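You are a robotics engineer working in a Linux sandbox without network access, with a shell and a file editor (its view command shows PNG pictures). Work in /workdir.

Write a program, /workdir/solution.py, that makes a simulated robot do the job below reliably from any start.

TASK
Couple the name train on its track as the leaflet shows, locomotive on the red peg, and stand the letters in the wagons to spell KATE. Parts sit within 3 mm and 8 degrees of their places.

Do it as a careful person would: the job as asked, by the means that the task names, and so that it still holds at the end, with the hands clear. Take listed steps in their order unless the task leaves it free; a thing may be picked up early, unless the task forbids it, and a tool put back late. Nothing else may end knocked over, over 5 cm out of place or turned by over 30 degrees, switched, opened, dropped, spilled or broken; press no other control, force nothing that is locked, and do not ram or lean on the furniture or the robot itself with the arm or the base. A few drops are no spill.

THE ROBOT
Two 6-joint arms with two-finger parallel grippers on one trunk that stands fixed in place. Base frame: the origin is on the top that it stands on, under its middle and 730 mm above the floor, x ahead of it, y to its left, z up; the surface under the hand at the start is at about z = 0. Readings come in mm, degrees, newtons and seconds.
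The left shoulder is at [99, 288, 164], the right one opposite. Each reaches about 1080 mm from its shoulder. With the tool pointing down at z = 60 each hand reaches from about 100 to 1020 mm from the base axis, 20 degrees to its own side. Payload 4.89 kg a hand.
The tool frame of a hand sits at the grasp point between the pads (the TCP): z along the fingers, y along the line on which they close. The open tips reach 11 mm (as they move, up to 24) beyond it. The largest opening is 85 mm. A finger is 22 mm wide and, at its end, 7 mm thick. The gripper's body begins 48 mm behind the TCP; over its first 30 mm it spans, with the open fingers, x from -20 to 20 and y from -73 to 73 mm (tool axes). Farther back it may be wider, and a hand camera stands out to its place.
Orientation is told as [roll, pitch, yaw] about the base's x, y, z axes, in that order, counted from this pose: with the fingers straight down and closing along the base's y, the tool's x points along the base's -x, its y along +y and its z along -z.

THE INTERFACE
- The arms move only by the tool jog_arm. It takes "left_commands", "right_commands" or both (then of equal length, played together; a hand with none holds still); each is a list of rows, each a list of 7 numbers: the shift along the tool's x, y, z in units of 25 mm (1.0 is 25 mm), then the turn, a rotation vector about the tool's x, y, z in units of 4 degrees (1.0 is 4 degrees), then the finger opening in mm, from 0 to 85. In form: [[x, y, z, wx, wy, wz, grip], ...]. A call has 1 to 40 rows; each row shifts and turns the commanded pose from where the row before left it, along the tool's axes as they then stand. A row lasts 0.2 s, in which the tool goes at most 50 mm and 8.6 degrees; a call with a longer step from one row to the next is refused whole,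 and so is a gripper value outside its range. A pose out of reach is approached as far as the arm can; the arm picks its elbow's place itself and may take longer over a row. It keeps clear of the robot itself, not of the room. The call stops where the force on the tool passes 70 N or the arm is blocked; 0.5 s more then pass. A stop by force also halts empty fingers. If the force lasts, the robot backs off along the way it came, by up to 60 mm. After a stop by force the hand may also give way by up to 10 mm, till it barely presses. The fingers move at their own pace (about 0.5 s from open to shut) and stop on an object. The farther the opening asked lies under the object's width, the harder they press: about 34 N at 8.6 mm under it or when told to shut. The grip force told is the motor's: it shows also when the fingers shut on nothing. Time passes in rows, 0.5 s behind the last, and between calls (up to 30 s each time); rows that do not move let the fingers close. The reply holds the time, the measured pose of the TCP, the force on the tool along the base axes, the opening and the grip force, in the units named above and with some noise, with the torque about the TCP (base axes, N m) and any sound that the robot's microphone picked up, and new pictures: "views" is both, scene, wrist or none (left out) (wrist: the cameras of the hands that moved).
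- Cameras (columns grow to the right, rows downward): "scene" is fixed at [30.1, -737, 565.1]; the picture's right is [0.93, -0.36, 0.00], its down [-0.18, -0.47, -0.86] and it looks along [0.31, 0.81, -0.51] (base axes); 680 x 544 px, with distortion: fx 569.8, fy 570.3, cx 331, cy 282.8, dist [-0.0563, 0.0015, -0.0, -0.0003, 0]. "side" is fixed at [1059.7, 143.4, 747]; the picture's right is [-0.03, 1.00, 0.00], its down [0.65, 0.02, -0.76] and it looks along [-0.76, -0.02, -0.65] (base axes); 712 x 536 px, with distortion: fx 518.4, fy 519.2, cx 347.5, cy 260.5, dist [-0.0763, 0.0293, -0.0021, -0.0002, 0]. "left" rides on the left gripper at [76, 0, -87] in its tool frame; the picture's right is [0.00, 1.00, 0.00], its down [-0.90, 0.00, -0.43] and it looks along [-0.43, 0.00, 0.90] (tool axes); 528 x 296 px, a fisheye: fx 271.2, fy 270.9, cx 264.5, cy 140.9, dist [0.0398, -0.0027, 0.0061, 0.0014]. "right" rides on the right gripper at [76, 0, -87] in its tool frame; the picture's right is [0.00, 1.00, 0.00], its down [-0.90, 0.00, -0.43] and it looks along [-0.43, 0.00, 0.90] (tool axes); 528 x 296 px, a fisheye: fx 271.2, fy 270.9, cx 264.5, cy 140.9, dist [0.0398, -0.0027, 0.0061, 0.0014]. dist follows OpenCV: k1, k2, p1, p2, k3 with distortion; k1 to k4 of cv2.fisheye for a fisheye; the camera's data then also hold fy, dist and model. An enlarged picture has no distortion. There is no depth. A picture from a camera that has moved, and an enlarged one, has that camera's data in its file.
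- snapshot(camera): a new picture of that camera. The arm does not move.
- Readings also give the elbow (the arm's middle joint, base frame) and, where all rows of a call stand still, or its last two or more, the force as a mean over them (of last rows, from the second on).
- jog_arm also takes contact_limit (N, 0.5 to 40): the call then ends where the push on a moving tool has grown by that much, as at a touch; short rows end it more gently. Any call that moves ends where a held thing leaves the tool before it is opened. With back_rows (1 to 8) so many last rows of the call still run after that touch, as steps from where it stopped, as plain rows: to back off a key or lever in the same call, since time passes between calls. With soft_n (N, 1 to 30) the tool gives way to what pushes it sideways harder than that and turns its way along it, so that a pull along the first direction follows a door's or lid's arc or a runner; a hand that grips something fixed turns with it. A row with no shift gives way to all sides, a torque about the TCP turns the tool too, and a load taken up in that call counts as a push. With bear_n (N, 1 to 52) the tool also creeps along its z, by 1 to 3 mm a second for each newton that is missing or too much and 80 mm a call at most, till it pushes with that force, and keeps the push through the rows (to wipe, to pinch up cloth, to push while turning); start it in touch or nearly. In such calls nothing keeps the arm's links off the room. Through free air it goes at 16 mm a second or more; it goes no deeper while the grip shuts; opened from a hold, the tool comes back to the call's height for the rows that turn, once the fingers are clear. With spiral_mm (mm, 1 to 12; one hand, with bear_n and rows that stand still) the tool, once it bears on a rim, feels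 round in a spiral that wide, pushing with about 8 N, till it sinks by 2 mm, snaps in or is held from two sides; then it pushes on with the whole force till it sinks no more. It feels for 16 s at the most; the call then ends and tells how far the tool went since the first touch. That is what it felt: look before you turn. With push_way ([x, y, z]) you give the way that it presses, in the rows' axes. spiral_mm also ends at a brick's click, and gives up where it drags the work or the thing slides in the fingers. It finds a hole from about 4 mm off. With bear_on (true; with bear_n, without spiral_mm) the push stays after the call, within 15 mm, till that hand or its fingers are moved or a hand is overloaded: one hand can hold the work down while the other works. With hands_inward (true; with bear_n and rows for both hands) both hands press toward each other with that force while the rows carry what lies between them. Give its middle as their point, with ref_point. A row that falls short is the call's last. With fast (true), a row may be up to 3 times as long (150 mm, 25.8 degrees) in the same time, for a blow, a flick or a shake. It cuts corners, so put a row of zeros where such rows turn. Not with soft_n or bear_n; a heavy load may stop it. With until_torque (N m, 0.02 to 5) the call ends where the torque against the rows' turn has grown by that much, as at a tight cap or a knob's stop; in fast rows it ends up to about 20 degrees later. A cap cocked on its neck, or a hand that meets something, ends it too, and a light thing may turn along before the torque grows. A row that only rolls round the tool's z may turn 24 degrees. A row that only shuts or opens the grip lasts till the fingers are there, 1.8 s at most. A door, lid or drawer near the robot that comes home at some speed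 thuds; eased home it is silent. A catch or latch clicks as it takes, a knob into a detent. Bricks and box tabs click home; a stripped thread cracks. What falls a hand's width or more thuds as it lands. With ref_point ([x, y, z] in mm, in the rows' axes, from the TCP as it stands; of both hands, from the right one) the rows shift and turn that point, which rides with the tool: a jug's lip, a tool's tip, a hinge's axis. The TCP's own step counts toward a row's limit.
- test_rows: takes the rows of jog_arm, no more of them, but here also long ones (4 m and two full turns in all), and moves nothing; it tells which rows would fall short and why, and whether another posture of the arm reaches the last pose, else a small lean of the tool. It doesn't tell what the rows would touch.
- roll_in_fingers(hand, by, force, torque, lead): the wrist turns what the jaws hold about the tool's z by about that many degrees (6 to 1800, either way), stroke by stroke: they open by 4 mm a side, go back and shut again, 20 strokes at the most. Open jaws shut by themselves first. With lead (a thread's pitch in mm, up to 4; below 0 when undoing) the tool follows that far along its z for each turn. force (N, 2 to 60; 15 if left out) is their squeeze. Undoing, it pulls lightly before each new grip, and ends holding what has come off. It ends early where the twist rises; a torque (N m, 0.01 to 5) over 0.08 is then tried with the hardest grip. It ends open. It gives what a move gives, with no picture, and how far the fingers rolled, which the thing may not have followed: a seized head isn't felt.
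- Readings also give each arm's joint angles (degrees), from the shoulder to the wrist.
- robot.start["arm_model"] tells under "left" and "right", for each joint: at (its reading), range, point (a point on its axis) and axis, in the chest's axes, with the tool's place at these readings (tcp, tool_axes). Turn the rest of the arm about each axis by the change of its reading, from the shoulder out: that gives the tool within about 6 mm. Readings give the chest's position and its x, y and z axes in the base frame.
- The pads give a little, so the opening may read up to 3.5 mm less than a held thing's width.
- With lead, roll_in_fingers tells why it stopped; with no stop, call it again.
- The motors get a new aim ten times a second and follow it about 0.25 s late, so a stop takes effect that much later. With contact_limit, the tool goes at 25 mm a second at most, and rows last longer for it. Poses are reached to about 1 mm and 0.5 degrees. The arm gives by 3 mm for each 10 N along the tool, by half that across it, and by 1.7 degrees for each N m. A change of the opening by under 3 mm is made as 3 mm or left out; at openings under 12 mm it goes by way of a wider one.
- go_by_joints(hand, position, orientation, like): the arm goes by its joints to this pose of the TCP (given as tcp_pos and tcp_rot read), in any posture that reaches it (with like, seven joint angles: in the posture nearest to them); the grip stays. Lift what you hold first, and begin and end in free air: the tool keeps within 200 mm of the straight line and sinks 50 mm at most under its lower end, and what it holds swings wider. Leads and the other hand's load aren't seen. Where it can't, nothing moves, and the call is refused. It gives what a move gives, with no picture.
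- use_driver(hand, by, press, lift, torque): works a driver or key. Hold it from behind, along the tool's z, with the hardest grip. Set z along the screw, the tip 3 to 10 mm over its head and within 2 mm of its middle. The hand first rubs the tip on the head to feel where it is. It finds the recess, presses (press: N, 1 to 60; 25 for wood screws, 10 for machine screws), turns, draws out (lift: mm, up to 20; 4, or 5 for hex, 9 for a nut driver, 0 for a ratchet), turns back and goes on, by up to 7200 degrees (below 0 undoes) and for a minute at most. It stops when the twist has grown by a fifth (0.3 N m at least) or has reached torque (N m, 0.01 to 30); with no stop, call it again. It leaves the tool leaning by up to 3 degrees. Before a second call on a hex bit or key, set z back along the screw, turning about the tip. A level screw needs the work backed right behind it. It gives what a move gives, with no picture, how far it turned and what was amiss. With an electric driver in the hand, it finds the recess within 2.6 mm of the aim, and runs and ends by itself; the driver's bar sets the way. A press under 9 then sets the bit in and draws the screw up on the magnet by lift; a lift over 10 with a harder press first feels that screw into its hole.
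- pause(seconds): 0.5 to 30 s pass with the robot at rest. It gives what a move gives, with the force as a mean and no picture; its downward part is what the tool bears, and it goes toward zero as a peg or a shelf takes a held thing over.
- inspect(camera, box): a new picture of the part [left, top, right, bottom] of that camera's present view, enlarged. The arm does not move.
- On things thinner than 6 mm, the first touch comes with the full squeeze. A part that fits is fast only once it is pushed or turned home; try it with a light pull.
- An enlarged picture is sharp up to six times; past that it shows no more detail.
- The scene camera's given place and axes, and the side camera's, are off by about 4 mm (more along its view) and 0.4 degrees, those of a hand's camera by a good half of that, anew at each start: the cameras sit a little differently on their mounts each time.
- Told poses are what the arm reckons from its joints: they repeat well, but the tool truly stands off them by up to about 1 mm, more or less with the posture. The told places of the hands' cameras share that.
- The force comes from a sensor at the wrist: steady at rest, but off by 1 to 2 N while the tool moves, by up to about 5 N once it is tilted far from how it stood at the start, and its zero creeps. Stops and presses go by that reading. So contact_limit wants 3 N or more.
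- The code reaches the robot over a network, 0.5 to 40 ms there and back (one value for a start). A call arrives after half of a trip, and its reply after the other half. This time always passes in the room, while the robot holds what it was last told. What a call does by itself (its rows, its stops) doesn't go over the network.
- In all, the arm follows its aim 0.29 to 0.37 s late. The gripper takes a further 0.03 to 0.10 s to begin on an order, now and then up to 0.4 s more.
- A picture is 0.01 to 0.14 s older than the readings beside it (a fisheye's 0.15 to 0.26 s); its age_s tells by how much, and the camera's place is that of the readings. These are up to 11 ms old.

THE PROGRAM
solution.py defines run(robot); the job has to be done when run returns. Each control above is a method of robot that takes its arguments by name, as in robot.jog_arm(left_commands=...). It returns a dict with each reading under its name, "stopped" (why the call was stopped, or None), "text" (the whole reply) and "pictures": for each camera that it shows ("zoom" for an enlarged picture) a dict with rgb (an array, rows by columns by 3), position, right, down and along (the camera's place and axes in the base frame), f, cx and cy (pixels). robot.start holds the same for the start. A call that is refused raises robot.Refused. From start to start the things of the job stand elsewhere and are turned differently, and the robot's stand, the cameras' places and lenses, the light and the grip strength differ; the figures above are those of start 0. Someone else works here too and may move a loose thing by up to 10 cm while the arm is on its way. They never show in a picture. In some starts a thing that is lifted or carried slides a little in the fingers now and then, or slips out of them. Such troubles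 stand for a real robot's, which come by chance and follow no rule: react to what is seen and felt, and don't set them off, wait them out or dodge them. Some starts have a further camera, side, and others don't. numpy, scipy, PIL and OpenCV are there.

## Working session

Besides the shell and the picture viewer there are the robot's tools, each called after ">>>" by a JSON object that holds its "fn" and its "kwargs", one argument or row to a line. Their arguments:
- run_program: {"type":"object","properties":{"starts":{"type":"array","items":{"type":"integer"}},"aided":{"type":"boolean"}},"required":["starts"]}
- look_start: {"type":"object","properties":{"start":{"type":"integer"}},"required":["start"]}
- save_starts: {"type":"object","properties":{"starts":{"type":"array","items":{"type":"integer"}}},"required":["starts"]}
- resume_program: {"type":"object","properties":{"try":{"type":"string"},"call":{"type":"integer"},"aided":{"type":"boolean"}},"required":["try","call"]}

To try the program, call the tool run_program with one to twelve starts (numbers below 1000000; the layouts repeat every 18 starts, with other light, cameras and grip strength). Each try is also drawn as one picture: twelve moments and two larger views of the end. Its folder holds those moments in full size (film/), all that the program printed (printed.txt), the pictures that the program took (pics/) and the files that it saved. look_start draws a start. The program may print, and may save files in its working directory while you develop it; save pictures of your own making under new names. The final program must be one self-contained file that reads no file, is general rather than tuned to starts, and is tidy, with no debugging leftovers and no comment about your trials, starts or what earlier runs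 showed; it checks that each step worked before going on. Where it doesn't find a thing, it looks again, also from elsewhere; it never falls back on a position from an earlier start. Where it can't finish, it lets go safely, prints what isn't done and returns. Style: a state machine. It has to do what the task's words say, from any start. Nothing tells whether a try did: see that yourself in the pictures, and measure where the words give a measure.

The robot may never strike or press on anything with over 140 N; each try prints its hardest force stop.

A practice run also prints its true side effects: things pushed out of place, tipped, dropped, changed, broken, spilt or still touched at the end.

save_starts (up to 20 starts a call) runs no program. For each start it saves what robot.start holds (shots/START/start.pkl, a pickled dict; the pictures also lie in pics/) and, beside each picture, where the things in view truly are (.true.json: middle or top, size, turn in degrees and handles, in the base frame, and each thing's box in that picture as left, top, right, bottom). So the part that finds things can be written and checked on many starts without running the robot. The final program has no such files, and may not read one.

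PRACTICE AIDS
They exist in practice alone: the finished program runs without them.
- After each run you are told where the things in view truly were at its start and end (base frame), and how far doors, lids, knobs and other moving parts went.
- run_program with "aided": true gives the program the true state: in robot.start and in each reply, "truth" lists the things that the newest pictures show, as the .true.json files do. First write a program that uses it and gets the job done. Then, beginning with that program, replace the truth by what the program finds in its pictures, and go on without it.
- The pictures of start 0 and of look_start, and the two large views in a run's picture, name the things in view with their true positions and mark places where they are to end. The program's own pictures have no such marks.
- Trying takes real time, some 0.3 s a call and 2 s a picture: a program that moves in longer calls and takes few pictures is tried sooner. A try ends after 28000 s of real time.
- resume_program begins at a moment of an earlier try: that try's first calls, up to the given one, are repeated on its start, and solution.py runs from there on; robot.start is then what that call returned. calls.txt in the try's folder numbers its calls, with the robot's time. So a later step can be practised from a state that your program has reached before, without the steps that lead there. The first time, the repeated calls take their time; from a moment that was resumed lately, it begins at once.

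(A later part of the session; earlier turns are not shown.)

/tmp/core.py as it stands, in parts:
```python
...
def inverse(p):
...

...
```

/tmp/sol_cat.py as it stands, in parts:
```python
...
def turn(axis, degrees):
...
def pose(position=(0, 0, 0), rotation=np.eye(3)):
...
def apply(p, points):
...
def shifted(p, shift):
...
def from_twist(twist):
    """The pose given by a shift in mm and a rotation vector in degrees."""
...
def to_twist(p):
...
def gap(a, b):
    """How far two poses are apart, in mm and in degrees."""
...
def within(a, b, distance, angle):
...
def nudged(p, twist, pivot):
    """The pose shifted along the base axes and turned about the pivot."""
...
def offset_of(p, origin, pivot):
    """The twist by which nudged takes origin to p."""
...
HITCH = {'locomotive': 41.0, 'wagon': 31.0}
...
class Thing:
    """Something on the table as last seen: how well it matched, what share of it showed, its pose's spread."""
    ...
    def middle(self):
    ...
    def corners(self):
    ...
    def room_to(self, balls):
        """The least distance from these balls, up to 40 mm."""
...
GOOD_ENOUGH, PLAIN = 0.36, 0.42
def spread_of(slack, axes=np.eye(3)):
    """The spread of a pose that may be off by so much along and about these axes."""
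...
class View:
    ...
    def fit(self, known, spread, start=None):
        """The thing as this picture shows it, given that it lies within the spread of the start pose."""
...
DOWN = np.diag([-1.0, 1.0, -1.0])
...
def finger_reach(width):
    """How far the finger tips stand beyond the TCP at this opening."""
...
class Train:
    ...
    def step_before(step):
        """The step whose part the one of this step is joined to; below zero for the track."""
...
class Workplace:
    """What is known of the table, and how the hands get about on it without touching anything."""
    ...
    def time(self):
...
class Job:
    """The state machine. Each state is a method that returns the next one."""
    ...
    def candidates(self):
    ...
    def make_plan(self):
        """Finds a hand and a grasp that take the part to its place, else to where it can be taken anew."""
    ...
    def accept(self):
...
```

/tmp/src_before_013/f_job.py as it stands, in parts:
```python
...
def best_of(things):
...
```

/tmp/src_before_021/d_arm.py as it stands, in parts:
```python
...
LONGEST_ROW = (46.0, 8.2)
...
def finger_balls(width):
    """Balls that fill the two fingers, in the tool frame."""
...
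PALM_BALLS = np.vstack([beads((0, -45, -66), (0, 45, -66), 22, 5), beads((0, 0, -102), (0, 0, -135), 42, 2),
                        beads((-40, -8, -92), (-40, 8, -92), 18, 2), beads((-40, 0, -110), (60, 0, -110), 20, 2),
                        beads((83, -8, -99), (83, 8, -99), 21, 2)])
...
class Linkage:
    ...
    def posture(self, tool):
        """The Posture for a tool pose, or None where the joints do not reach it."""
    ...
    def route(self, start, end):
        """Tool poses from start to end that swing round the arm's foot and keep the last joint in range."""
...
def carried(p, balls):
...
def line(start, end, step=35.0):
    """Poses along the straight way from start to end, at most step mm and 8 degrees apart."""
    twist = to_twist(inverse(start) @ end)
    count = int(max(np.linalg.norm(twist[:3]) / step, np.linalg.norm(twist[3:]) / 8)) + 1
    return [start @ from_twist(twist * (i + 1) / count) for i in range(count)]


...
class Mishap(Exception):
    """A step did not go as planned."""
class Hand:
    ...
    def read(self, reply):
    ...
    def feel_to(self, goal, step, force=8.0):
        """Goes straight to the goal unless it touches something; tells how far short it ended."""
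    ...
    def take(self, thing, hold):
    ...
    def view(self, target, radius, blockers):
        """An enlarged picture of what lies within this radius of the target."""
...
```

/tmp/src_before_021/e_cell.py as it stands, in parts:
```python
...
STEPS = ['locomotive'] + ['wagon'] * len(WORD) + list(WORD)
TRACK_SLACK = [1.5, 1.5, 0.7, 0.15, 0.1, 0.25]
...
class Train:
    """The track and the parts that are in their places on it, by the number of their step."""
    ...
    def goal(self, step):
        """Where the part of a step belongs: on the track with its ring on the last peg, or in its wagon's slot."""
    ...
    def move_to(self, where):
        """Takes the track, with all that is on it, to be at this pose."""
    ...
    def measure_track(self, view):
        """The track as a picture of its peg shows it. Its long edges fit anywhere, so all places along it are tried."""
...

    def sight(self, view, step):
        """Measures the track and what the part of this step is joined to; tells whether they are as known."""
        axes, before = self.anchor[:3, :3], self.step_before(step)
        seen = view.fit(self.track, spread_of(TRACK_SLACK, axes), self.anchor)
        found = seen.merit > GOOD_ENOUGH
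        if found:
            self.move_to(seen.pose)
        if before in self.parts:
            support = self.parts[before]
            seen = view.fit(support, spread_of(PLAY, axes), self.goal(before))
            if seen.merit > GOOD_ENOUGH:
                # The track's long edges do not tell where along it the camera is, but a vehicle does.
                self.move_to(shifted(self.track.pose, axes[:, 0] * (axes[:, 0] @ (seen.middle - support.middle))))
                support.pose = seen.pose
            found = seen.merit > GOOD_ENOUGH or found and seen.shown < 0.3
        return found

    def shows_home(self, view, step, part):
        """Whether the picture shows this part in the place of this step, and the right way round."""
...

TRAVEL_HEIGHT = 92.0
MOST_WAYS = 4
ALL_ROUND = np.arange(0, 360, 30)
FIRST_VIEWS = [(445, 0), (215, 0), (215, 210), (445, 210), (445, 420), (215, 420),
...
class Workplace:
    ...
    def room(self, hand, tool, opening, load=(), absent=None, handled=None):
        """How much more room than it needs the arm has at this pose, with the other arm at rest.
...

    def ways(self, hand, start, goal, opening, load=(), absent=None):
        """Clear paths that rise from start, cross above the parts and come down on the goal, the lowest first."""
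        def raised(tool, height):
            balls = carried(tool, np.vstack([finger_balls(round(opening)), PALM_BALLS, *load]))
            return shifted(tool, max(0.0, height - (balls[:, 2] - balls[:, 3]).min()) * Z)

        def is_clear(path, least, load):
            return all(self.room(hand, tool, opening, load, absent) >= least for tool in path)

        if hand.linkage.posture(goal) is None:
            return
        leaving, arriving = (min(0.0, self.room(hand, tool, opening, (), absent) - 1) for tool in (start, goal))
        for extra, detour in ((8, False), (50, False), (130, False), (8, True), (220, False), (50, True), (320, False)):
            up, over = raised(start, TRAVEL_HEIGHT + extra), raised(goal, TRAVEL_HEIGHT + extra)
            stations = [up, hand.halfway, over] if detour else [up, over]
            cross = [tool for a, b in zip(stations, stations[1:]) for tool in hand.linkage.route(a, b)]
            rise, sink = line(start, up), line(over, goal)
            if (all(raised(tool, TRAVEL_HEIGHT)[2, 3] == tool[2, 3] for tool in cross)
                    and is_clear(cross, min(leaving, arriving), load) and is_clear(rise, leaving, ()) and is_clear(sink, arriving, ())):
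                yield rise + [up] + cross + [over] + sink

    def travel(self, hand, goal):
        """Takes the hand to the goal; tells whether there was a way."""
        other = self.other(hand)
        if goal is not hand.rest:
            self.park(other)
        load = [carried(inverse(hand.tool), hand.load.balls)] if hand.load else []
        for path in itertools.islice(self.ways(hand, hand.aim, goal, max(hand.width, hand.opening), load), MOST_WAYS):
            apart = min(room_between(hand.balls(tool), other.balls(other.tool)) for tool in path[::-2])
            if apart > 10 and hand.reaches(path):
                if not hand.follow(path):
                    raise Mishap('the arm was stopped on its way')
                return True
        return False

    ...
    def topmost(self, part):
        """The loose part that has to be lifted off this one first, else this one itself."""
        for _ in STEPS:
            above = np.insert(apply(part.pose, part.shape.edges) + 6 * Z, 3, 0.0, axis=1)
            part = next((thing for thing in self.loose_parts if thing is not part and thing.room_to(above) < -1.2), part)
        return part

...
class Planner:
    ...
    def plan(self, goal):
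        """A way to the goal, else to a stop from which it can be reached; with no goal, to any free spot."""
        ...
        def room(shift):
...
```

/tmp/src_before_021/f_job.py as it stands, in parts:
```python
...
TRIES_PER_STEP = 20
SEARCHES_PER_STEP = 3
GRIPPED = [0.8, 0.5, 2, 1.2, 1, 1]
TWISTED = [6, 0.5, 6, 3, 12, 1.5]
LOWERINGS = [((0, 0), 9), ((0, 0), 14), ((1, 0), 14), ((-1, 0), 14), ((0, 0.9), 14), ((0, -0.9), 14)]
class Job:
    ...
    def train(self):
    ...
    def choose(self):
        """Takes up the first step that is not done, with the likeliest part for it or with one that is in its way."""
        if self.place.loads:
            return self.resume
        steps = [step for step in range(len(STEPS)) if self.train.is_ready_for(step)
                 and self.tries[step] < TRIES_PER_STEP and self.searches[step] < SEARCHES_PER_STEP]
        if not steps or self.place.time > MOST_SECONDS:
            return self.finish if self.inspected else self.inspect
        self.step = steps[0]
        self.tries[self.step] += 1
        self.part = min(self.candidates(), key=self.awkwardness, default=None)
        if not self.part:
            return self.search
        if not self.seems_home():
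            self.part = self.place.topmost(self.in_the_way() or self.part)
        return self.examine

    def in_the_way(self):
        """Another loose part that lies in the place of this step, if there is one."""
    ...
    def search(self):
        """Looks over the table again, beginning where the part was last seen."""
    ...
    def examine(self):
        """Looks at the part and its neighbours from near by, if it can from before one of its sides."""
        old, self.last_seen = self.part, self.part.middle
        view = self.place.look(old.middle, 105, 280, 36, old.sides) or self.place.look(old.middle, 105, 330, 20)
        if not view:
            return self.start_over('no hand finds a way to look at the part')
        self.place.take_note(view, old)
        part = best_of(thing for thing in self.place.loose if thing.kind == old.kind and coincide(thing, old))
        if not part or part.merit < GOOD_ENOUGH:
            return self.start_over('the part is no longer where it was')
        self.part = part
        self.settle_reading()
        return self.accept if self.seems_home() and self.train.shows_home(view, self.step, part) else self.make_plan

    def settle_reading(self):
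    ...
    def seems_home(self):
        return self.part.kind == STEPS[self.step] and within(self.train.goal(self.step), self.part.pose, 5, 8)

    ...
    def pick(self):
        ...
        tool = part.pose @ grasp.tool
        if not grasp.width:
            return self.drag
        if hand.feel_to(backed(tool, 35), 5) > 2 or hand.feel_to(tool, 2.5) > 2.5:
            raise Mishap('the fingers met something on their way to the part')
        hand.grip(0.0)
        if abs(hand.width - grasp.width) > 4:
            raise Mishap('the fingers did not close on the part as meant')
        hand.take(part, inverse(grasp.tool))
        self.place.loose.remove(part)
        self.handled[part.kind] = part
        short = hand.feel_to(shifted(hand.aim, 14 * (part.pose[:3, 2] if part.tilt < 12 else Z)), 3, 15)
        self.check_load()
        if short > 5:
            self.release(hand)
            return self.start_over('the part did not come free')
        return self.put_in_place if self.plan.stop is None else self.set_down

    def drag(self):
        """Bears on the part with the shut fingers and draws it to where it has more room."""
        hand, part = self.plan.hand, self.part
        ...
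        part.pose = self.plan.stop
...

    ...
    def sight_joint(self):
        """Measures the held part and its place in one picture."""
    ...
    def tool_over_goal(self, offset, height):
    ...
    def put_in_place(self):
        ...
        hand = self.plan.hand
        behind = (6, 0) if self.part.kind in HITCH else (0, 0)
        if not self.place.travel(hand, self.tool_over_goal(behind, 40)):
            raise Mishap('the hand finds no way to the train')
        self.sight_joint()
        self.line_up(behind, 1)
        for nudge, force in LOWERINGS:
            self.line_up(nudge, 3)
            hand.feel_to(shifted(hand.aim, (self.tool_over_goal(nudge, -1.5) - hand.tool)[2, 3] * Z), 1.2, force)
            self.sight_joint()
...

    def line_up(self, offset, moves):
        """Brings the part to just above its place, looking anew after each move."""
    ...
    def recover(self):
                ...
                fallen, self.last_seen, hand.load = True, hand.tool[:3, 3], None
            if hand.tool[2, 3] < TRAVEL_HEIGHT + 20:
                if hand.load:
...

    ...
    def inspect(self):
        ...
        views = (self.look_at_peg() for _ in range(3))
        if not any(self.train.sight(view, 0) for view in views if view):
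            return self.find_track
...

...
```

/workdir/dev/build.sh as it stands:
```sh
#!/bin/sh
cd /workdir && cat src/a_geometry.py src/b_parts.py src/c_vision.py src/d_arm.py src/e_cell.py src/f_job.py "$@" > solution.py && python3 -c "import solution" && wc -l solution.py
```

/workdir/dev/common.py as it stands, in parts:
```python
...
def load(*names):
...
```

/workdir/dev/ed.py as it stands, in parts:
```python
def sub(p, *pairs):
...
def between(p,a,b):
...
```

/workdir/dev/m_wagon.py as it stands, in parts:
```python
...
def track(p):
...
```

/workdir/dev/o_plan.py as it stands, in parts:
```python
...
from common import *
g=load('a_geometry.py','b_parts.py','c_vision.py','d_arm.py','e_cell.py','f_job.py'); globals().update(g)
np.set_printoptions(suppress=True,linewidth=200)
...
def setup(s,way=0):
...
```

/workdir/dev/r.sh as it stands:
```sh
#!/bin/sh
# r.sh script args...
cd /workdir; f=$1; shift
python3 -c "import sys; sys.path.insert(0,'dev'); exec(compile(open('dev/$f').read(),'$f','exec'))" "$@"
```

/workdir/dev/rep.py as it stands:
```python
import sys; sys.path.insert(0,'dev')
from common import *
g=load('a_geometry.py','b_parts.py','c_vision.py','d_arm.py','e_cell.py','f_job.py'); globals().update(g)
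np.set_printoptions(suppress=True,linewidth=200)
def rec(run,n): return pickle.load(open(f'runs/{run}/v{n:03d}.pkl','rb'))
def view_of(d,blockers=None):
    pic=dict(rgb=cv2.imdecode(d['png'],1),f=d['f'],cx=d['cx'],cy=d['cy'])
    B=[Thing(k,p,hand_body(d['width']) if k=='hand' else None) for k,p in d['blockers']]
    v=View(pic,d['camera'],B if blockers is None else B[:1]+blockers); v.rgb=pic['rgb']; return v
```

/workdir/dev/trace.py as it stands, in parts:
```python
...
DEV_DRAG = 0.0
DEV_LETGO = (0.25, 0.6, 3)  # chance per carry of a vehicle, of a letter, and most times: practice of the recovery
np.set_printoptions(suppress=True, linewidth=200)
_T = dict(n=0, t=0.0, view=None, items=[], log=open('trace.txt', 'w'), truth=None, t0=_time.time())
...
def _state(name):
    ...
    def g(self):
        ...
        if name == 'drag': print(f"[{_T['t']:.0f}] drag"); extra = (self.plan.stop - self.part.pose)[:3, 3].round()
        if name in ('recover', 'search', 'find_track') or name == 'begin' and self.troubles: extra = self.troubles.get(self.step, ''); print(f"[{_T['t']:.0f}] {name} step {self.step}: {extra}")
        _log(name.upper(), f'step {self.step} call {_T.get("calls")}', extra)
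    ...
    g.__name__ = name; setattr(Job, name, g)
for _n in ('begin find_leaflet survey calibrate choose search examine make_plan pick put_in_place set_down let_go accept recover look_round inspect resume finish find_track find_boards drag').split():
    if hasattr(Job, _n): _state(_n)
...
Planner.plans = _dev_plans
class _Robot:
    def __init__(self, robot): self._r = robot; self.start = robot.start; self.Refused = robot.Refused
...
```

```bash
cd /workdir && cat dev/ed.py && cat > dev/x.py <<'E'
from ed import *
# lower carry
sub('d_arm.py','''    """Poses along the straight way from start to end, at most step mm and 8 degrees apart."""
    twist = to_twist(inverse(start) @ end)
    count = int(max(np.linalg.norm(twist[:3]) / step, np.linalg.norm(twist[3:]) / 8)) + 1''',
'''    """Poses along the straight way from start to end, at most step mm and one row's turn apart."""
    twist = to_twist(inverse(start) @ end)
    count = int(max(np.linalg.norm(twist[:3]) / step, np.linalg.norm(twist[3:]) / LONGEST_ROW[1])) + 1''')
sub('e_cell.py','TRAVEL_HEIGHT = 92.0\n','TRAVEL_HEIGHT, LEAST_CARRY = 100.0, 58.0\n')
between('e_cell.py','    def ways(self','    def travel(self','''    def carry_height(self, tool, absent):
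        """How high a load has to be to pass all parts near this pose. It is carried no higher, since it may slip."""
        parts = [thing for thing in self.loose + list(self.train.parts.values()) if thing is not absent]
        tops = [part.corners[:, 2].max() for part in parts if np.linalg.norm(part.middle[:2] - tool[:2, 3]) < 170]
        return max([LEAST_CARRY] + [top + 16 for top in tops])

    def ways(self, hand, start, goal, opening, load=(), absent=None):
        """Clear paths that rise from start, cross above the parts and come down on the goal, the lowest first."""
        def raised(tool, extra):
            height = self.carry_height(tool, absent) if extra is None else TRAVEL_HEIGHT + extra
            balls = carried(tool, np.vstack([finger_balls(round(opening)), PALM_BALLS, *load]))
            return shifted(tool, max(0.0, height - (balls[:, 2] - balls[:, 3]).min()) * Z)

        def is_clear(path, least, load):
            return all(self.room(hand, tool, opening, load, absent) >= least for tool in path)

        if hand.linkage.posture(goal) is None:
            return
        leaving, arriving = (min(0.0, self.room(hand, tool, opening, (), absent) - 1) for tool in (start, goal))
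        for extra, detour in [(None, False)] * len(load) + CROSSINGS:
            up, over = raised(start, extra), raised(goal, extra)
            stations = [up, hand.halfway, over] if detour else [up, over]
            cross = [raised(tool, extra) for a, b in itertools.pairwise(stations) for tool in hand.linkage.route(a, b)]
            cross = [tool for a, b in itertools.pairwise([up, *cross]) for tool in line(a, b, LONGEST_ROW[0])]
            rise, sink = line(start, up), line(over, goal)
            if is_clear(cross, min(leaving, arriving), load) and is_clear(rise, leaving, ()) and is_clear(sink, arriving, ()):
                yield rise + [up] + cross + [over] + sink

''')
sub('e_cell.py','MOST_WAYS = 4\n','CROSSINGS = [(0, False), (40, False), (120, False), (0, True), (210, False), (40, True), (310, False)]\nMOST_WAYS = 4\n')
sub('f_job.py','TRAVEL_HEIGHT + 20','TRAVEL_HEIGHT + 12')
E
dev/r.sh x.py; grep -n "zip(.*\[1:\])" src/*.py
```

```text
def sub(p, *pairs):
    s=open(p).read()
    for a,b in pairs:
        assert s.count(a)==1, (p, s.count(a), a[:70])
        s=s.replace(a,b)
    open(p,'w').write(s)
def between(p,a,b):
    s=open(p).read(); i=s.index(a); return s[i:s.index(b,i)] if b else s[i:]
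src/d_arm.py:139:        poses = [p for a, b in zip(poses, poses[1:]) for p in line(a, b)]
src/d_arm.py:141:        for here, following in zip(poses, poses[1:]):
src/e_cell.py:164:            cross = [tool for a, b in zip(stations, stations[1:]) for tool in hand.linkage.route(a, b)]Traceback (most recent call last):
  File "<string>", line 1, in <module>
    import sys; sys.path.insert(0,'dev'); exec(compile(open('dev/x.py').read(),'x.py','exec'))
                                          ~~~~^^^^^^^^^^^^^^^^^^^^^^^^^^^^^^^^^^^^^^^^^^^^^^^^
  File "x.py", line 3, in <module>
    sub('d_arm.py','''    """Poses along the straight way from start to end, at most step mm and 8 degrees apart."""
    ~~~^^^^^^^^^^^^^^^^^^^^^^^^^^^^^^^^^^^^^^^^^^^^^^^^^^^^^^^^^^^^^^^^^^^^^^^^^^^^^^^^^^^^^^^^^^^^^^^^^^^^^^^^^^^^^
        twist = to_twist(inverse(start) @ end)
        ^^^^^^^^^^^^^^^^^^^^^^^^^^^^^^^^^^^^^^
    ...<2 lines>...
        twist = to_twist(inverse(start) @ end)
        ^^^^^^^^^^^^^^^^^^^^^^^^^^^^^^^^^^^^^^
        count = int(max(np.linalg.norm(twist[:3]) / step, np.linalg.norm(twist[3:]) / LONGEST_ROW[1])) + 1''')
        ^^^^^^^^^^^^^^^^^^^^^^^^^^^^^^^^^^^^^^^^^^^^^^^^^^^^^^^^^^^^^^^^^^^^^^^^^^^^^^^^^^^^^^^^^^^^^^^^^^^^^^
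  File "/workdir/dev/ed.py", line 2, in sub
    s=open(p).read()
      ~~~~^^^
FileNotFoundError: [Errno 2] No such file or directory: 'd_arm.py'
```

```bash
cd /workdir && cat > dev/x.py <<'E'
from ed import *
D,C,J='src/d_arm.py','src/e_cell.py','src/f_job.py'
sub(D,('''    """Poses along the straight way from start to end, at most step mm and 8 degrees apart."""''',
'''    """Poses along the straight way from start to end, at most step mm and one row's turn apart."""'''),
('np.linalg.norm(twist[3:]) / 8)) + 1','np.linalg.norm(twist[3:]) / LONGEST_ROW[1])) + 1'),
('for a, b in zip(poses, poses[1:]) for p','for a, b in itertools.pairwise(poses) for p'),
('for here, following in zip(poses, poses[1:]):','for here, following in itertools.pairwise(poses):'))
sub(C,('TRAVEL_HEIGHT = 92.0\n','TRAVEL_HEIGHT, LEAST_CARRY = 100.0, 58.0\n'),
(between(C,'    def ways(self','    def travel(self'),'''    def carry_height(self, tool, absent):
        """How high a load has to be to pass all parts near this pose. It is carried no higher, since it may slip."""
        parts = [thing for thing in (*self.loose, *self.train.parts.values()) if thing is not absent]
        tops = [part.corners[:, 2].max() for part in parts if np.linalg.norm(part.middle[:2] - tool[:2, 3]) < 170]
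        return max([LEAST_CARRY] + [top + 16 for top in tops])

    def ways(self, hand, start, goal, opening, load=(), absent=None):
        """Clear paths that rise from start, cross above the parts and come down on the goal, the lowest first."""
        def raised(tool, extra):
            height = self.carry_height(tool, absent) if extra is None else TRAVEL_HEIGHT + extra
            balls = carried(tool, np.vstack([finger_balls(round(opening)), PALM_BALLS, *load]))
            return shifted(tool, max(0.0, height - (balls[:, 2] - balls[:, 3]).min()) * Z)

        def is_clear(path, least, load):
            return all(self.room(hand, tool, opening, load, absent) >= least for tool in path)

        if hand.linkage.posture(goal) is None:
            return
        leaving, arriving = (min(0.0, self.room(hand, tool, opening, (), absent) - 1) for tool in (start, goal))
        for extra, detour in [(None, False)] * len(load) + CROSSINGS:
            up, over = raised(start, extra), raised(goal, extra)
            stations = [up, hand.halfway, over] if detour else [up, over]
            cross = [raised(tool, extra) for a, b in itertools.pairwise(stations) for tool in hand.linkage.route(a, b)]
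            cross = [tool for a, b in itertools.pairwise([up, *cross]) for tool in line(a, b, LONGEST_ROW[0])]
            rise, sink = line(start, up), line(over, goal)
            if is_clear(cross, min(leaving, arriving), load) and is_clear(rise, leaving, ()) and is_clear(sink, arriving, ()):
                yield rise + [up] + cross + [over] + sink

'''),
('MOST_WAYS = 4\n','CROSSINGS = [(0, False), (40, False), (120, False), (0, True), (210, False), (40, True), (310, False)]\nMOST_WAYS = 4\n'),
('''    def sight(self, view, step):''','''    def locate(self, view):
        """Measures where on the table the track lies now, since it may have been pushed; tells whether it was seen."""
        pivot, spread = self.track.landmark, spread_of(TRACK_SLACK, self.anchor[:3, :3])
        push = offset_of(self.measure_track(view).pose, self.anchor, pivot) * (1, 1, 0, 0, 0, 1)
        seen = best_of(view.fit(self.track, spread, start) for start in (self.anchor, nudged(self.anchor, push, pivot)))
        if seen.merit > PLAIN:
            self.move_to(seen.pose)
            self.anchor = seen.pose
        return seen.merit > PLAIN

    def sight(self, view, step):'''),
('found and seen.shown < 0.3','found and seen.shown < 0.15'))
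sub(J,('TRAVEL_HEIGHT + 20','TRAVEL_HEIGHT + 12'),
('self.train.sight(view, 0) for view','self.train.locate(view) for view'),
('''        if not self.seems_home():
            self.part = self.place.topmost''','''        if not self.seems_home() or len(self.tried) >= MOST_RESEATS:
            self.part = self.place.topmost'''),
('SEARCHES_PER_STEP = 3\n','SEARCHES_PER_STEP = 3\nMOST_RESEATS = 3\n'),
('''        old, self.last_seen = self.part, self.part.middle
''','''        old, seemed_home, self.last_seen = self.part, self.seems_home(), self.part.middle
'''),
('''        return self.accept if self.seems_home() and self.train.shows_home(view, self.step, part) else self.make_plan
''','''        if self.seems_home():
            return self.accept if self.train.shows_home(view, self.step, part) else self.make_plan
        return self.choose if seemed_home else self.make_plan
'''),
('self.part.pose, 5, 8)','self.part.pose, 7, 14)'),
('''        hand.take(part, inverse(grasp.tool))
''','''        if self.seems_home() and self.in_the_way():
            return self.reseat
        hand.take(part, inverse(grasp.tool))
'''),
('''    def drag(self):''','''    def reseat(self):
        """Sets the part straight and presses it home. It is not lifted, since others may be joined to it."""
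        for height in (3, -1.5):
            self.plan.hand.feel_to(shifted(self.train.goal(self.step) @ self.plan.grasp.tool, height * Z), 1.2, 9)
        return self.let_go

    def drag(self):'''),
('''        behind = (6, 0) if self.part.kind in HITCH else (0, 0)
        if not self.place.travel(hand, self.tool_over_goal(behind, 40)):
            raise Mishap('the hand finds no way to the train')
        self.sight_joint()
        self.line_up(behind, 1)
        for nudge, force in LOWERINGS:
            self.line_up(nudge, 3)
''','''        behind = np.array([self.part.kind in HITCH, 0])
        if not self.place.travel(hand, self.tool_over_goal(6 * behind, 40)):
            raise Mishap('the hand finds no way to the train')
        self.sight_joint()
        self.line_up(6 * behind, 1)
        for nudge, force in LOWERINGS:
            # A ring that comes down ahead of its peg tips the vehicle before it, so it is kept a little behind.
            self.line_up(nudge + 0.3 * behind, 3)
'''))
sub('dev/trace.py',('find_boards drag','find_boards drag reseat'),("('recover', 'search', 'find_track')","('recover', 'search', 'find_track', 'reseat')"))
E
dev/r.sh x.py; cat > dev/x.py <<'E'
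from rep import *
import glob,re
out=[]
for f in sorted(glob.glob('runs/01[679]*/trace.txt')):
    run=f.split('/')[1]; L=open(f).read().split('\n')
    yaws=[float(m[1]) for l in L if (m:=re.search(r'mount.*yaw (-?[\d.]+)',l))]
    for i,l in enumerate(L):
        if ' INSPECT step' in l:
            n=next((int(m[1]) for x in L[i:i+12] if (m:=re.search(r'  view (\d+)',x))),None)
            if n is None: continue
            d=rec(run,n); v=view_of(d)
            tr=next(b for b in v.blockers if b.kind=='track'); T=Train(tr); p0=tr.pose.copy()
            T.parts={i:b for i,b in enumerate(b for b in v.blockers if b.kind in STEPS)}
            ok=T.locate(v)
            tw=to_twist(inverse(p0@pose(tr.shape.landmark))@tr.pose@pose(tr.shape.landmark))
            dy=(np.degrees(np.arctan2(tr.pose[1,0],tr.pose[0,0]))-yaws[-1]+180)%360-180
            m=v.fit(tr,spread_of([1]*6)).merit
            out.append([*tw,dy,m])
            if not ok or abs(tw[:3]).max()>1.3 or abs(dy)>0.25 or m<0.55: print(run,n,ok,tw.round(2),round(dy,2),round(m,2),flush=True)
out=np.array(out); print(len(out),np.median(abs(out),0).round(2),np.percentile(abs(out),90,axis=0).round(2))
E
dev/r.sh x.py
```

```text
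016_start87 88 True [ 1.3  -0.42  0.    0.01 -0.01  0.05] 0.03 0.78
017_start73 55 True [ 1.46  0.06 -0.01  0.   -0.01  0.26] 0.28 0.83
017_start73 197 True [ 1.25  0.52 -0.13 -0.01 -0.01  0.05] 0.27 0.77
017_start74 69 True [ 1.37 -0.33  0.03  0.01 -0.   -0.11] -0.25 0.72
017_start74 96 True [-0.26 -0.52  0.07  0.   -0.   -0.02] -0.25 0.79
017_start74 150 True [ 1.4  -0.66 -0.02 -0.01 -0.   -0.02] -0.16 0.85
017_start78 104 True [ 1.37 -0.15 -0.12  0.03 -0.    0.07] -0.04 0.76
017_start79 152 True [ 1.49 -0.62 -0.1  -0.05 -0.    0.09] -0.05 0.69
017_start80 97 True [1.5  0.17 0.02 0.04 0.   0.03] 0.15 0.8
017_start80 129 True [ 1.45  0.08 -0.01 -0.06 -0.01  0.16] 0.31 0.79
017_start85 62 True [ 0.37 -0.73 -0.04 -0.   -0.    0.16] 0.27 0.85
017_start85 109 True [ 0.6  -0.2   0.08 -0.01 -0.    0.1 ] 0.3 0.83
017_start85 133 True [ 1.16 -0.33  0.07  0.   -0.    0.02] 0.3 0.87
019_start104 76 True [ 0.29  0.1   0.02  0.07 -0.   -0.34] -0.66 0.8
019_start104 102 True [ 0.34  0.42 -0.    0.01 -0.01 -0.32] -0.49 0.73
019_start104 122 True [-0.1  -0.22  0.05  0.03  0.01 -0.14] -0.56 0.83
019_start90 83 True [ 1.2   0.81 -0.17  0.02 -0.   -0.08] -0.28 0.77
019_start90 108 True [ 0.96  0.82 -0.08  0.03 -0.   -0.15] -0.28 0.8
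019_start90 145 True [ 0.81  1.26 -0.08  0.04 -0.01 -0.16] -0.29 0.78
019_start91 53 True [ 0.13 -1.64 -0.   -0.   -0.01  0.33] 0.33 0.81
019_start91 74 True [ 0.19  0.22  0.03 -0.   -0.    0.06] 0.29 0.85
019_start91 93 True [-0.3  -0.96  0.12 -0.03  0.01  0.32] 0.29 0.7
019_start91 131 True [ 0.31 -0.71  0.05 -0.04 -0.    0.07] 0.33 0.69
019_start97 72 True [ 0.36  0.03  0.05 -0.   -0.01  0.21] 0.28 0.79
019_start97 106 True [ 0.97  0.94 -0.06 -0.05 -0.01  0.19] 0.45 0.68
019_start98 25 True [ 0.05  0.    0.16  0.01 -0.01  0.07] -0.7 0.87
019_start98 30 True [ 3.47 -4.42 -0.12 -0.01  0.    0.59] -0.13 0.83
019_start98 63 True [ 1.74 -0.72 -0.11  0.01 -0.    0.45] -0.11 0.86
019_start98 72 True [ 2.23 -0.39 -0.21  0.02 -0.   -0.04] -0.2 0.83
019_start98 86 True [ 1.72 -0.33 -0.05  0.01  0.    0.45] -0.1 0.84
019_start98 93 True [ 2.34  0.08 -0.21  0.   -0.01  0.19] -0.14 0.82
019_start98 117 True [ 2.17 -0.23 -0.05  0.   -0.01  0.42] -0.12 0.87
019_start98 124 False [ 0.  0.  0.  0. -0.  0.] -0.16 0.4
019_start98 182 True [ 2.68 -0.35 -0.38 -0.01 -0.01  0.13] 0.02 0.79
019_start99 168 True [ 0.88  0.35  0.11 -0.02 -0.01 -0.06] -0.37 0.8
101 [0.53 0.28 0.07 0.01 0.01 0.07 0.15 0.8 ] [1.45 0.82 0.14 0.05 0.01 0.32 0.3  0.85]
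```

```bash
cd /workdir && cat > dev/x.py <<'E'
from rep import *
import collections
rng=np.random.default_rng(0)
class P(Workplace):
    def __init__(s): s.loose=[]
def top2(self, part, lifts):
    for _ in STEPS:
        points=np.vstack([apply(part.pose, part.shape.edges), part.middle])
        above = np.insert(np.vstack([points+lift*Z for lift in lifts]), 3, 0.0, axis=1)
        depth={thing: thing.room_to(above) for thing in self.loose_parts if thing is not part}
        part = next((thing for thing in depth if depth[thing] < -1.2), part)
    return part
for name,top in (('old',Workplace.topmost),('3,6,9',lambda s,p:top2(s,p,(3,6,9))),('4,8',lambda s,p:top2(s,p,(4,8))),('3,8',lambda s,p:top2(s,p,(3,8)))):
  for sd in (0.3,0.6):
    bad=collections.Counter(); noway=0
    for trial in range(30):
        T=Train(Thing('track',pose((300,0,0),turn(Z,90))))
        for i,k in enumerate(STEPS): T.parts[i]=Thing(k,T.goal(i))
        goal0=T.goal(0); parts=dict(T.parts)
        if trial%2: parts[0].pose=parts[0].pose@nudged(pose(),np.r_[-2,0,0,0,8,0],np.array([22,0,9.]))
        for t in parts.values(): t.pose=t.pose@from_twist(rng.normal(size=6)*sd)
        p=P(); p.loose=[parts[i] for i in rng.permutation(9)]
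        while len(p.loose)>1:
            place=Thing('locomotive',goal0).balls
            way=next((t for t in p.loose if t is not parts[0] and t.room_to(place)<1),None)
            noway+=way is None
            t=top(p,way or parts[0]); i=next(i for i in parts if parts[i] is t)
            on=[j for j in parts if j and T.step_before(j)==i and parts[j] in p.loose]
            if on: bad[tuple(STEPS[j][0]=='w' and 'wagon' or 'letter' for j in on)]+=1
            p.loose.remove(t)
            if i==0: break
    print(name,sd,dict(bad),noway)
E
dev/r.sh x.py
```

```text
old 0.3 {('letter',): 74, ('wagon',): 4, ('wagon', 'letter'): 4} 30
old 0.6 {('wagon', 'letter'): 12, ('letter',): 20, ('wagon',): 13} 27
3,6,9 0.3 {('wagon',): 2} 1
3,6,9 0.6 {('wagon',): 18, ('letter',): 3, ('wagon', 'letter'): 5} 17
4,8 0.3 {('wagon',): 30} 30
4,8 0.6 {('wagon',): 27, ('wagon', 'letter'): 3, ('letter',): 3} 24
3,8 0.3 {('wagon',): 5, ('letter',): 2} 7
3,8 0.6 {('wagon',): 24, ('wagon', 'letter'): 5, ('letter',): 5} 23
```

```bash
cd /workdir && cat > dev/x.py <<'E'
from ed import *
D,C,J='src/d_arm.py','src/e_cell.py','src/f_job.py'
sub(C,('''            above = np.insert(apply(part.pose, part.shape.edges) + 6 * Z, 3, 0.0, axis=1)
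''','''            points = np.vstack([apply(part.pose, part.shape.edges), part.middle])
            above = np.insert(np.vstack([points + lift * Z for lift in (3, 6, 9)]), 3, 0.0, axis=1)
'''))
E
dev/r.sh x.py; cat dev/o_plan.py; cat dev/o_move.py
```

```text
import sys; sys.path.insert(0,'dev')
from common import *
g=load('a_geometry.py','b_parts.py','c_vision.py','d_arm.py','e_cell.py','f_job.py'); globals().update(g)
np.set_printoptions(suppress=True,linewidth=200)
KIND={v:k for k,v in NAMES.items()}
class Fake:
    class Refused(Exception): pass
    def __init__(s,n): s.start=pickle.load(open(f'shots/{n}/start.pkl','rb'))
    def test_rows(s,**k): return dict(text='every row is in reach')
def thing_of(t,way=0):
    k=KIND[t['name']]; R=turn(Z,t['yaw'])
    if t['tilt']>60: R=R@turn(X,t['tilt']*(1 if way%2 else -1))
    elif t['tilt']>2: R=R@turn(turn(Z,90*way)@X,t['tilt'])
    th=Thing(k,pose(np.array(t['centre'])-R@SHAPES[k].middle,R)); th.merit=0.7
    if k in HITCH and t['tilt']>2: th.pose[2,3]-=th.corners[:,2].min()
    return th
REAL=pickle.load(open('dev/real.pkl','rb'))
def setup(s,way=0):
    job=Job(Fake(s)); P=job.place
    for h in P.hands: h.tool=h.aim=h.rest.copy()
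    for i,t in enumerate(truth(s)):
        if t['name'] not in KIND: continue
        th=thing_of(t,way)
        if (s,i) in REAL and t['tilt']>2: th.pose=shifted(REAL[s,i],t['centre']-apply(REAL[s,i],th.shape.middle))
        if th.kind=='track': th.pose[2,3]=0; P.train=Train(th)
        elif th.kind=='leaflet': P.leaflet=th
        else: P.loose.append(th)
    P.clutter={s:0.0 for s in SPOTS}
    return job
if __name__=='__main__':
  for s in map(int,sys.argv[1:]):
    job=setup(s,s); P=job.place; out=[]; t0=time.time()
    for step in range(9):
        job.step=step
        if not job.candidates(): out.append(STEPS[step]+' missing'); continue
        job.part=min(job.candidates(),key=job.awkwardness)
        for rep in range(3):
            n=len(Planner(P,job.part,[]).picks(grasps_of(job.part.kind),job.part.pose,job.part)); st=job.make_plan()
            if st!=job.pick: out.append(f'FAIL{step} {job.part.middle.round()} picks {n}'); break
            G=job.plan.grasp
            out.append(f"{STEPS[step][0]}:{job.plan.hand.side[0]}{G.cost:.1f}({n})"+('' if job.plan.stop is None else f'>{job.plan.stop[:2,3].round()}'))
            if job.plan.stop is None: break
            job.part.pose=job.plan.stop
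        job.part.pose=job.train.goal(step); job.accept()
    print(s,f'{time.time()-t0:.0f}s',*out)
from o_plan import *
import os
rng=np.random.default_rng(int(sys.argv[1])); bad=0; far=float(sys.argv[3])
for it in range(int(sys.argv[2])):
    s=int(rng.integers(18)); job=setup(s,s); P=job.place
    feet=[h.linkage.foot[:2] for h in P.hands]; near=lambda t: min(np.linalg.norm(t.middle[:2]-f) for f in feet)
    part=min((t for t in P.loose_parts if (t.kind in HITCH)==(it%4>0)),key=near); home=part.pose
    while True:
        part.pose=shifted(home,np.r_[rng.uniform(-1,1,2)*far,0])
        if far>10 and part.tilt<60 or far>10 and part.kind in WORD: part.pose=part.shape.lying(part.middle[:2],turn(Z,rng.uniform(0,360)))
        if far<=10 or gap(home,part.pose)[0]<100 and 135<near(part)<230 and all(t.room_to(part.balls)>3 for t in P.fixtures+P.loose if t is not part): break
    step=0 if part.kind=='locomotive' else int(rng.integers(1,5)) if part.kind=='wagon' else STEPS.index(part.kind)
    for k in range(step):
        job.step=k; job.part=min((t for t in job.candidates() if t is not part),key=job.awkwardness); job.part.pose=job.train.goal(k); job.accept()
    job.step=step; job.part=part
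    out=[f'{it} L{s} st{step} {part.kind} {part.middle.round()} yaw{np.degrees(np.arctan2(part.pose[1,0],part.pose[0,0])):.0f} tilt{part.tilt:.0f} near{near(part):.0f}']; t0=time.time(); ok=False; few=False
    for rep in range(4):
        n=len(Planner(P,part,[]).picks(part.pose,part)); st=job.make_plan(); few|=n<5
        if st!=job.pick: out.append(f'FAIL picks {n}'); break
        G=job.plan.grasp; out.append(f"{job.plan.hand.side[0]}{G.width:.0f}/{G.cost:.1f}({n})")
        if job.plan.stop is None: ok=True; break
        S=job.plan.stop; rest=part.shape.rests[(part.shape.rests@S[2,:3]).argmax()]; part.pose=part.shape.lying(apply(S,part.shape.middle)[:2],swing(S[:3,:3]@rest,Z)@S[:3,:3])
    bad+=not ok
    if not ok or few: print(f'{time.time()-t0:.0f}s',*out,flush=True)
print('bad',bad)
```

```bash
cd /workdir && cat > dev/o_carry.py <<'E'
from o_plan import *
for s in map(int,sys.argv[1:]):
    job=setup(s,s); P=job.place; out=[]; t0=time.time()
    for step in range(9):
        job.step=step
        job.part=part=min(job.candidates(),key=job.awkwardness)
        for rep in range(3):
            st=job.make_plan()
            if st!=job.pick: out.append(f'FAIL{step}'); break
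            G,h=job.plan.grasp,job.plan.hand
            start=shifted(part.pose@G.tool,14*Z)
            goal=shifted(job.train.goal(step)@pose((6*(part.kind in HITCH),0,0))@G.tool,40*Z) if job.plan.stop is None else shifted(job.plan.stop@G.tool,37*Z)
            P.loose.remove(part); load=[carried(inverse(part.pose@G.tool),part.balls)]
            path=next(P.ways(h,start,goal,G.opening,load)); P.loose.append(part)
            for a,b in zip([start]+path,path): assert within(a,b,47,8.3),gap(a,b)
            fine=[t for a,b in zip([start]+path,path) for t in line(a,b,6)]
            dense=np.insert(apply(inverse(G.tool),part.shape.edges[::3]),3,0,axis=1)
            mid=[t for t in fine if min(np.linalg.norm((t-e)[:2,3]) for e in (start,goal))>8]
            room=min(min(x.room_to(np.vstack([carried(t,dense),carried(t,finger_balls(round(G.width))),carried(t,PALM_BALLS)])) for x in P.fixtures+P.loose if x is not part) for t in mid) if mid else 99
            hs=[carried(t,dense)[:,2].min() for t in path]
            out.append(f"{STEPS[step][0]}:{np.median(hs):.0f}/{max(hs):.0f} r{room:.0f} n{len(path)}")
            if job.plan.stop is None: break
            part.pose=job.plan.stop
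        part.pose=job.train.goal(step); job.accept()
    print(s,f'{time.time()-t0:.0f}s',' | '.join(out),flush=True)
E
(dev/r.sh o_carry.py 0 1 2 3 4 5 6 7 8 > /tmp/c1.txt 2>&1 & dev/r.sh o_carry.py 9 10 11 12 13 14 15 16 17 > /tmp/c2.txt 2>&1; wait); cat /tmp/c1.txt /tmp/c2.txt
```

```text
0 11s l:59/60 r13 n13 | w:86/86 r34 n31 | w:85/86 r19 n43 | w:86/86 r20 n46 | w:64/85 r17 n23 | K:79/86 r40 n14 | A:87/101 r37 n16 | T:86/101 r40 n14 | E:82/101 r40 n10
1 9s l:60/60 r27 n11 | w:86/86 r22 n12 | w:86/86 r18 n23 | w:60/86 r20 n34 | w:80/86 r18 n42 | K:79/86 r39 n14 | A:87/101 r30 n16 | T:84/101 r38 n13 | E:90/101 r40 n10
2 15s l:60/60 r27 n22 | w:86/86 r26 n13 | w:86/86 r18 n40 | w:73/86 r18 n19 | w:74/86 r18 n47 | K:79/86 r37 n14 | A:87/101 r31 n15 | T:85/101 r40 n13 | E:86/101 r40 n10
3 9s l:107/188 r40 n28 | w:72/86 r32 n20 | w:72/86 r40 n12 | w:60/60 r35 n17 | w:60/60 r37 n31 | K:86/86 r18 n31 | A:101/101 r18 n29 | T:87/101 r25 n31 | E:101/101 r21 n32
4 10s l:62/73 r22 n19 | w:71/86 r35 n14 | w:73/86 r39 n21 | w:60/60 r36 n16 | w:60/60 r23 n21 | K:86/86 r30 n35 | A:86/101 r25 n34 | T:88/101 r28 n36 | E:101/101 r29 n36
5 12s l:59/60 r17 n42 | w:86/86 r18 n20 | w:86/86 r31 n39 | w:86/86 r19 n35 | w:74/86 r19 n21 | K:79/86 r36 n14 | A:87/101 r34 n15 | T:85/101 r40 n13 | E:90/101 r39 n11
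6 13s l:60/60 r18 n31 | w:86/86 r20 n35 | w:86/86 r32 n38 | w:73/86 r18 n19 | w:73/86 r32 n20 | K:79/86 r38 n14 | A:85/101 r40 n15 | T:86/101 r40 n14 | E:90/101 r40 n10
7 11s l:60/60 r33 n8 | w:86/86 r32 n20 | w:86/86 r18 n24 | w:86/86 r18 n28 | w:62/85 r13 n35 | K:78/86 r39 n13 | A:87/101 r32 n15 | T:86/101 r40 n13 | E:86/101 r40 n10
8 12s l:60/60 r38 n14 | w:86/86 r18 n14 | w:86/86 r32 n12 | w:73/86 r26 n18 | w:72/86 r25 n22 | K:79/86 r37 n14 | A:86/101 r33 n15 | T:85/101 r39 n13 | E:81/101 r40 n9
9 9s l:59/60 r26 n22 | w:86/86 r18 n15 | w:102/102 r16 n34 | w:86/86 r18 n51 | w:66/86 r10 n42 | K:79/86 r39 n14 | A:86/101 r30 n15 | T:85/101 r39 n13 | E:90/101 r40 n11
10 10s l:60/60 r38 n25 | w:86/86 r18 n11 | w:86/86 r19 n23 | w:73/86 r32 n19 | w:61/86 r40 n51 | w:86/86 r22 n35 | K:79/86 r37 n14 | A:86/101 r32 n15 | T:86/101 r40 n13 | E:80/101 r40 n9
11 8s l:60/60 r27 n10 | w:86/86 r22 n10 | w:86/86 r23 n18 | w:72/85 r23 n16 | w:102/102 r17 n22 | K:79/86 r38 n14 | A:87/101 r34 n15 | T:85/101 r40 n13 | E:86/101 r40 n10
12 8s l:60/60 r27 n44 | w:86/86 r28 n14 | w:86/86 r24 n22 | w:85/86 r18 n23 | w:142/142 r9 n24 | K:79/86 r36 n14 | A:83/101 r30 n15 | T:87/101 r40 n14 | E:90/101 r40 n11
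13 9s l:60/60 r37 n9 | w:86/86 r20 n12 | w:86/86 r29 n46 | w:66/86 r18 n20 | w:142/142 r11 n32 | K:79/86 r37 n14 | A:86/101 r34 n15 | T:85/101 r40 n13 | E:90/101 r40 n11
14 11s l:60/60 r40 n8 | l:60/60 r40 n18 | l:60/60 r29 n23 | w:85/86 r19 n29 | w:86/86 r18 n15 | w:84/86 r20 n43 | w:74/86 r32 n22 | K:79/86 r38 n13 | A:86/101 r33 n15 | T:87/101 r40 n14 | E:81/101 r40 n9
15 9s l:60/60 r22 n28 | w:86/86 r26 n16 | w:85/86 r18 n28 | w:66/86 r23 n16 | w:74/86 r32 n30 | K:79/86 r38 n14 | A:83/101 r40 n15 | T:86/101 r40 n13 | E:90/101 r40 n10
16 10s l:60/60 r18 n20 | w:86/86 r35 n25 | w:86/86 r23 n14 | w:66/86 r18 n18 | w:102/102 r24 n46 | K:79/86 r39 n14 | A:87/101 r37 n16 | T:85/101 r40 n13 | E:90/101 r40 n10
17 11s l:60/60 r32 n14 | w:85/86 r18 n13 | w:102/102 r16 n38 | w:60/86 r21 n29 | w:60/86 r22 n34 | K:79/86 r39 n14 | A:87/101 r35 n16 | T:87/101 r38 n15 | E:90/101 r40 n11
```

```bash
cd /workdir && cat > dev/x.py <<'E'
from ed import *
sub('dev/trace.py',('DEV_LETGO = (0.25, 0.6, 3)','DEV_LETGO = (0.0, 0.0, 0)'),
('class _Robot:','''DEV_UPSET = ('early', 'late', 'push')
_line_up, _sight, _accept = Job.line_up, Train.sight, Job.accept
def _mode():
    if 'mode' not in _T:
        _T['mode'] = DEV_UPSET[int(_T['job'].robot.start['pictures']['scene']['rgb'].sum()) % len(DEV_UPSET)] if DEV_UPSET else None
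        if _T['mode']: print('practice upset:', _T['mode'])
    return _T['mode']
def _dev_line_up(self, offset, moves):
    if _mode() in ('early', 'late') and self.step == 1 and moves > 1 and not _T.get('upset'):
        _T['upset'] = True; offset = offset - np.array([1.9, 0])
    return _line_up(self, offset, moves)
def _dev_sight(self, view, step):
    return _sight(self, view, step) or _T.get('mode') == 'late' and step == 1 and _T['state'] == 'put_in_place'
def _dev_accept(self):
    r = _accept(self)
    if _mode() == 'push' and self.step == 1 and not _T.get('upset'):
        _T['upset'] = True; P, hand = self.place, self.plan.hand
        for along, side, spin in itertools.product((120, 60, 0), (1, -1), (0, 180)):
            at = shifted(self.train.track.pose @ pose((along, 49 * side, 0), turn(Z, spin) @ DOWN), (finger_reach(0) + 4) * Z)
            hand.opening = 0.0
            if P.room(hand, at, 0) > 1 and P.travel(hand, shifted(at, 60 * Z)):
                hand.feel_to(at, 4); hand.feel_to(shifted(at, -side * 14 * self.train.track.pose[:3, 1]), 1.5, 25)
                print(f"[{_T['t']:.0f}] practice push of the track"); hand.feel_to(at, 3); hand.feel_to(shifted(at, 60 * Z), 5); break
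    return r
_dev_accept.__name__ = 'accept'; Job.line_up, Train.sight, Job.accept = _dev_line_up, _dev_sight, _dev_accept
class _Robot:'''))
E
dev/r.sh x.py; dev/build.sh dev/trace.py; python3 - <<'E'
import pickle
for n in range(18):
    s=pickle.load(open(f'/workdir/shots/{n}/start.pkl','rb'))
    print(n,('early','late','push')[int(s['pictures']['scene']['rgb'].sum())%3],end='; ')
E
```

```text
2043 solution.py
0 late; 1 early; 2 early; 3 push; 4 late; 5 late; 6 late; 7 late; 8 early; 9 push; 10 push; 11 early; 12 push; 13 early; 14 push; 15 push; 16 late; 17 late; 
```

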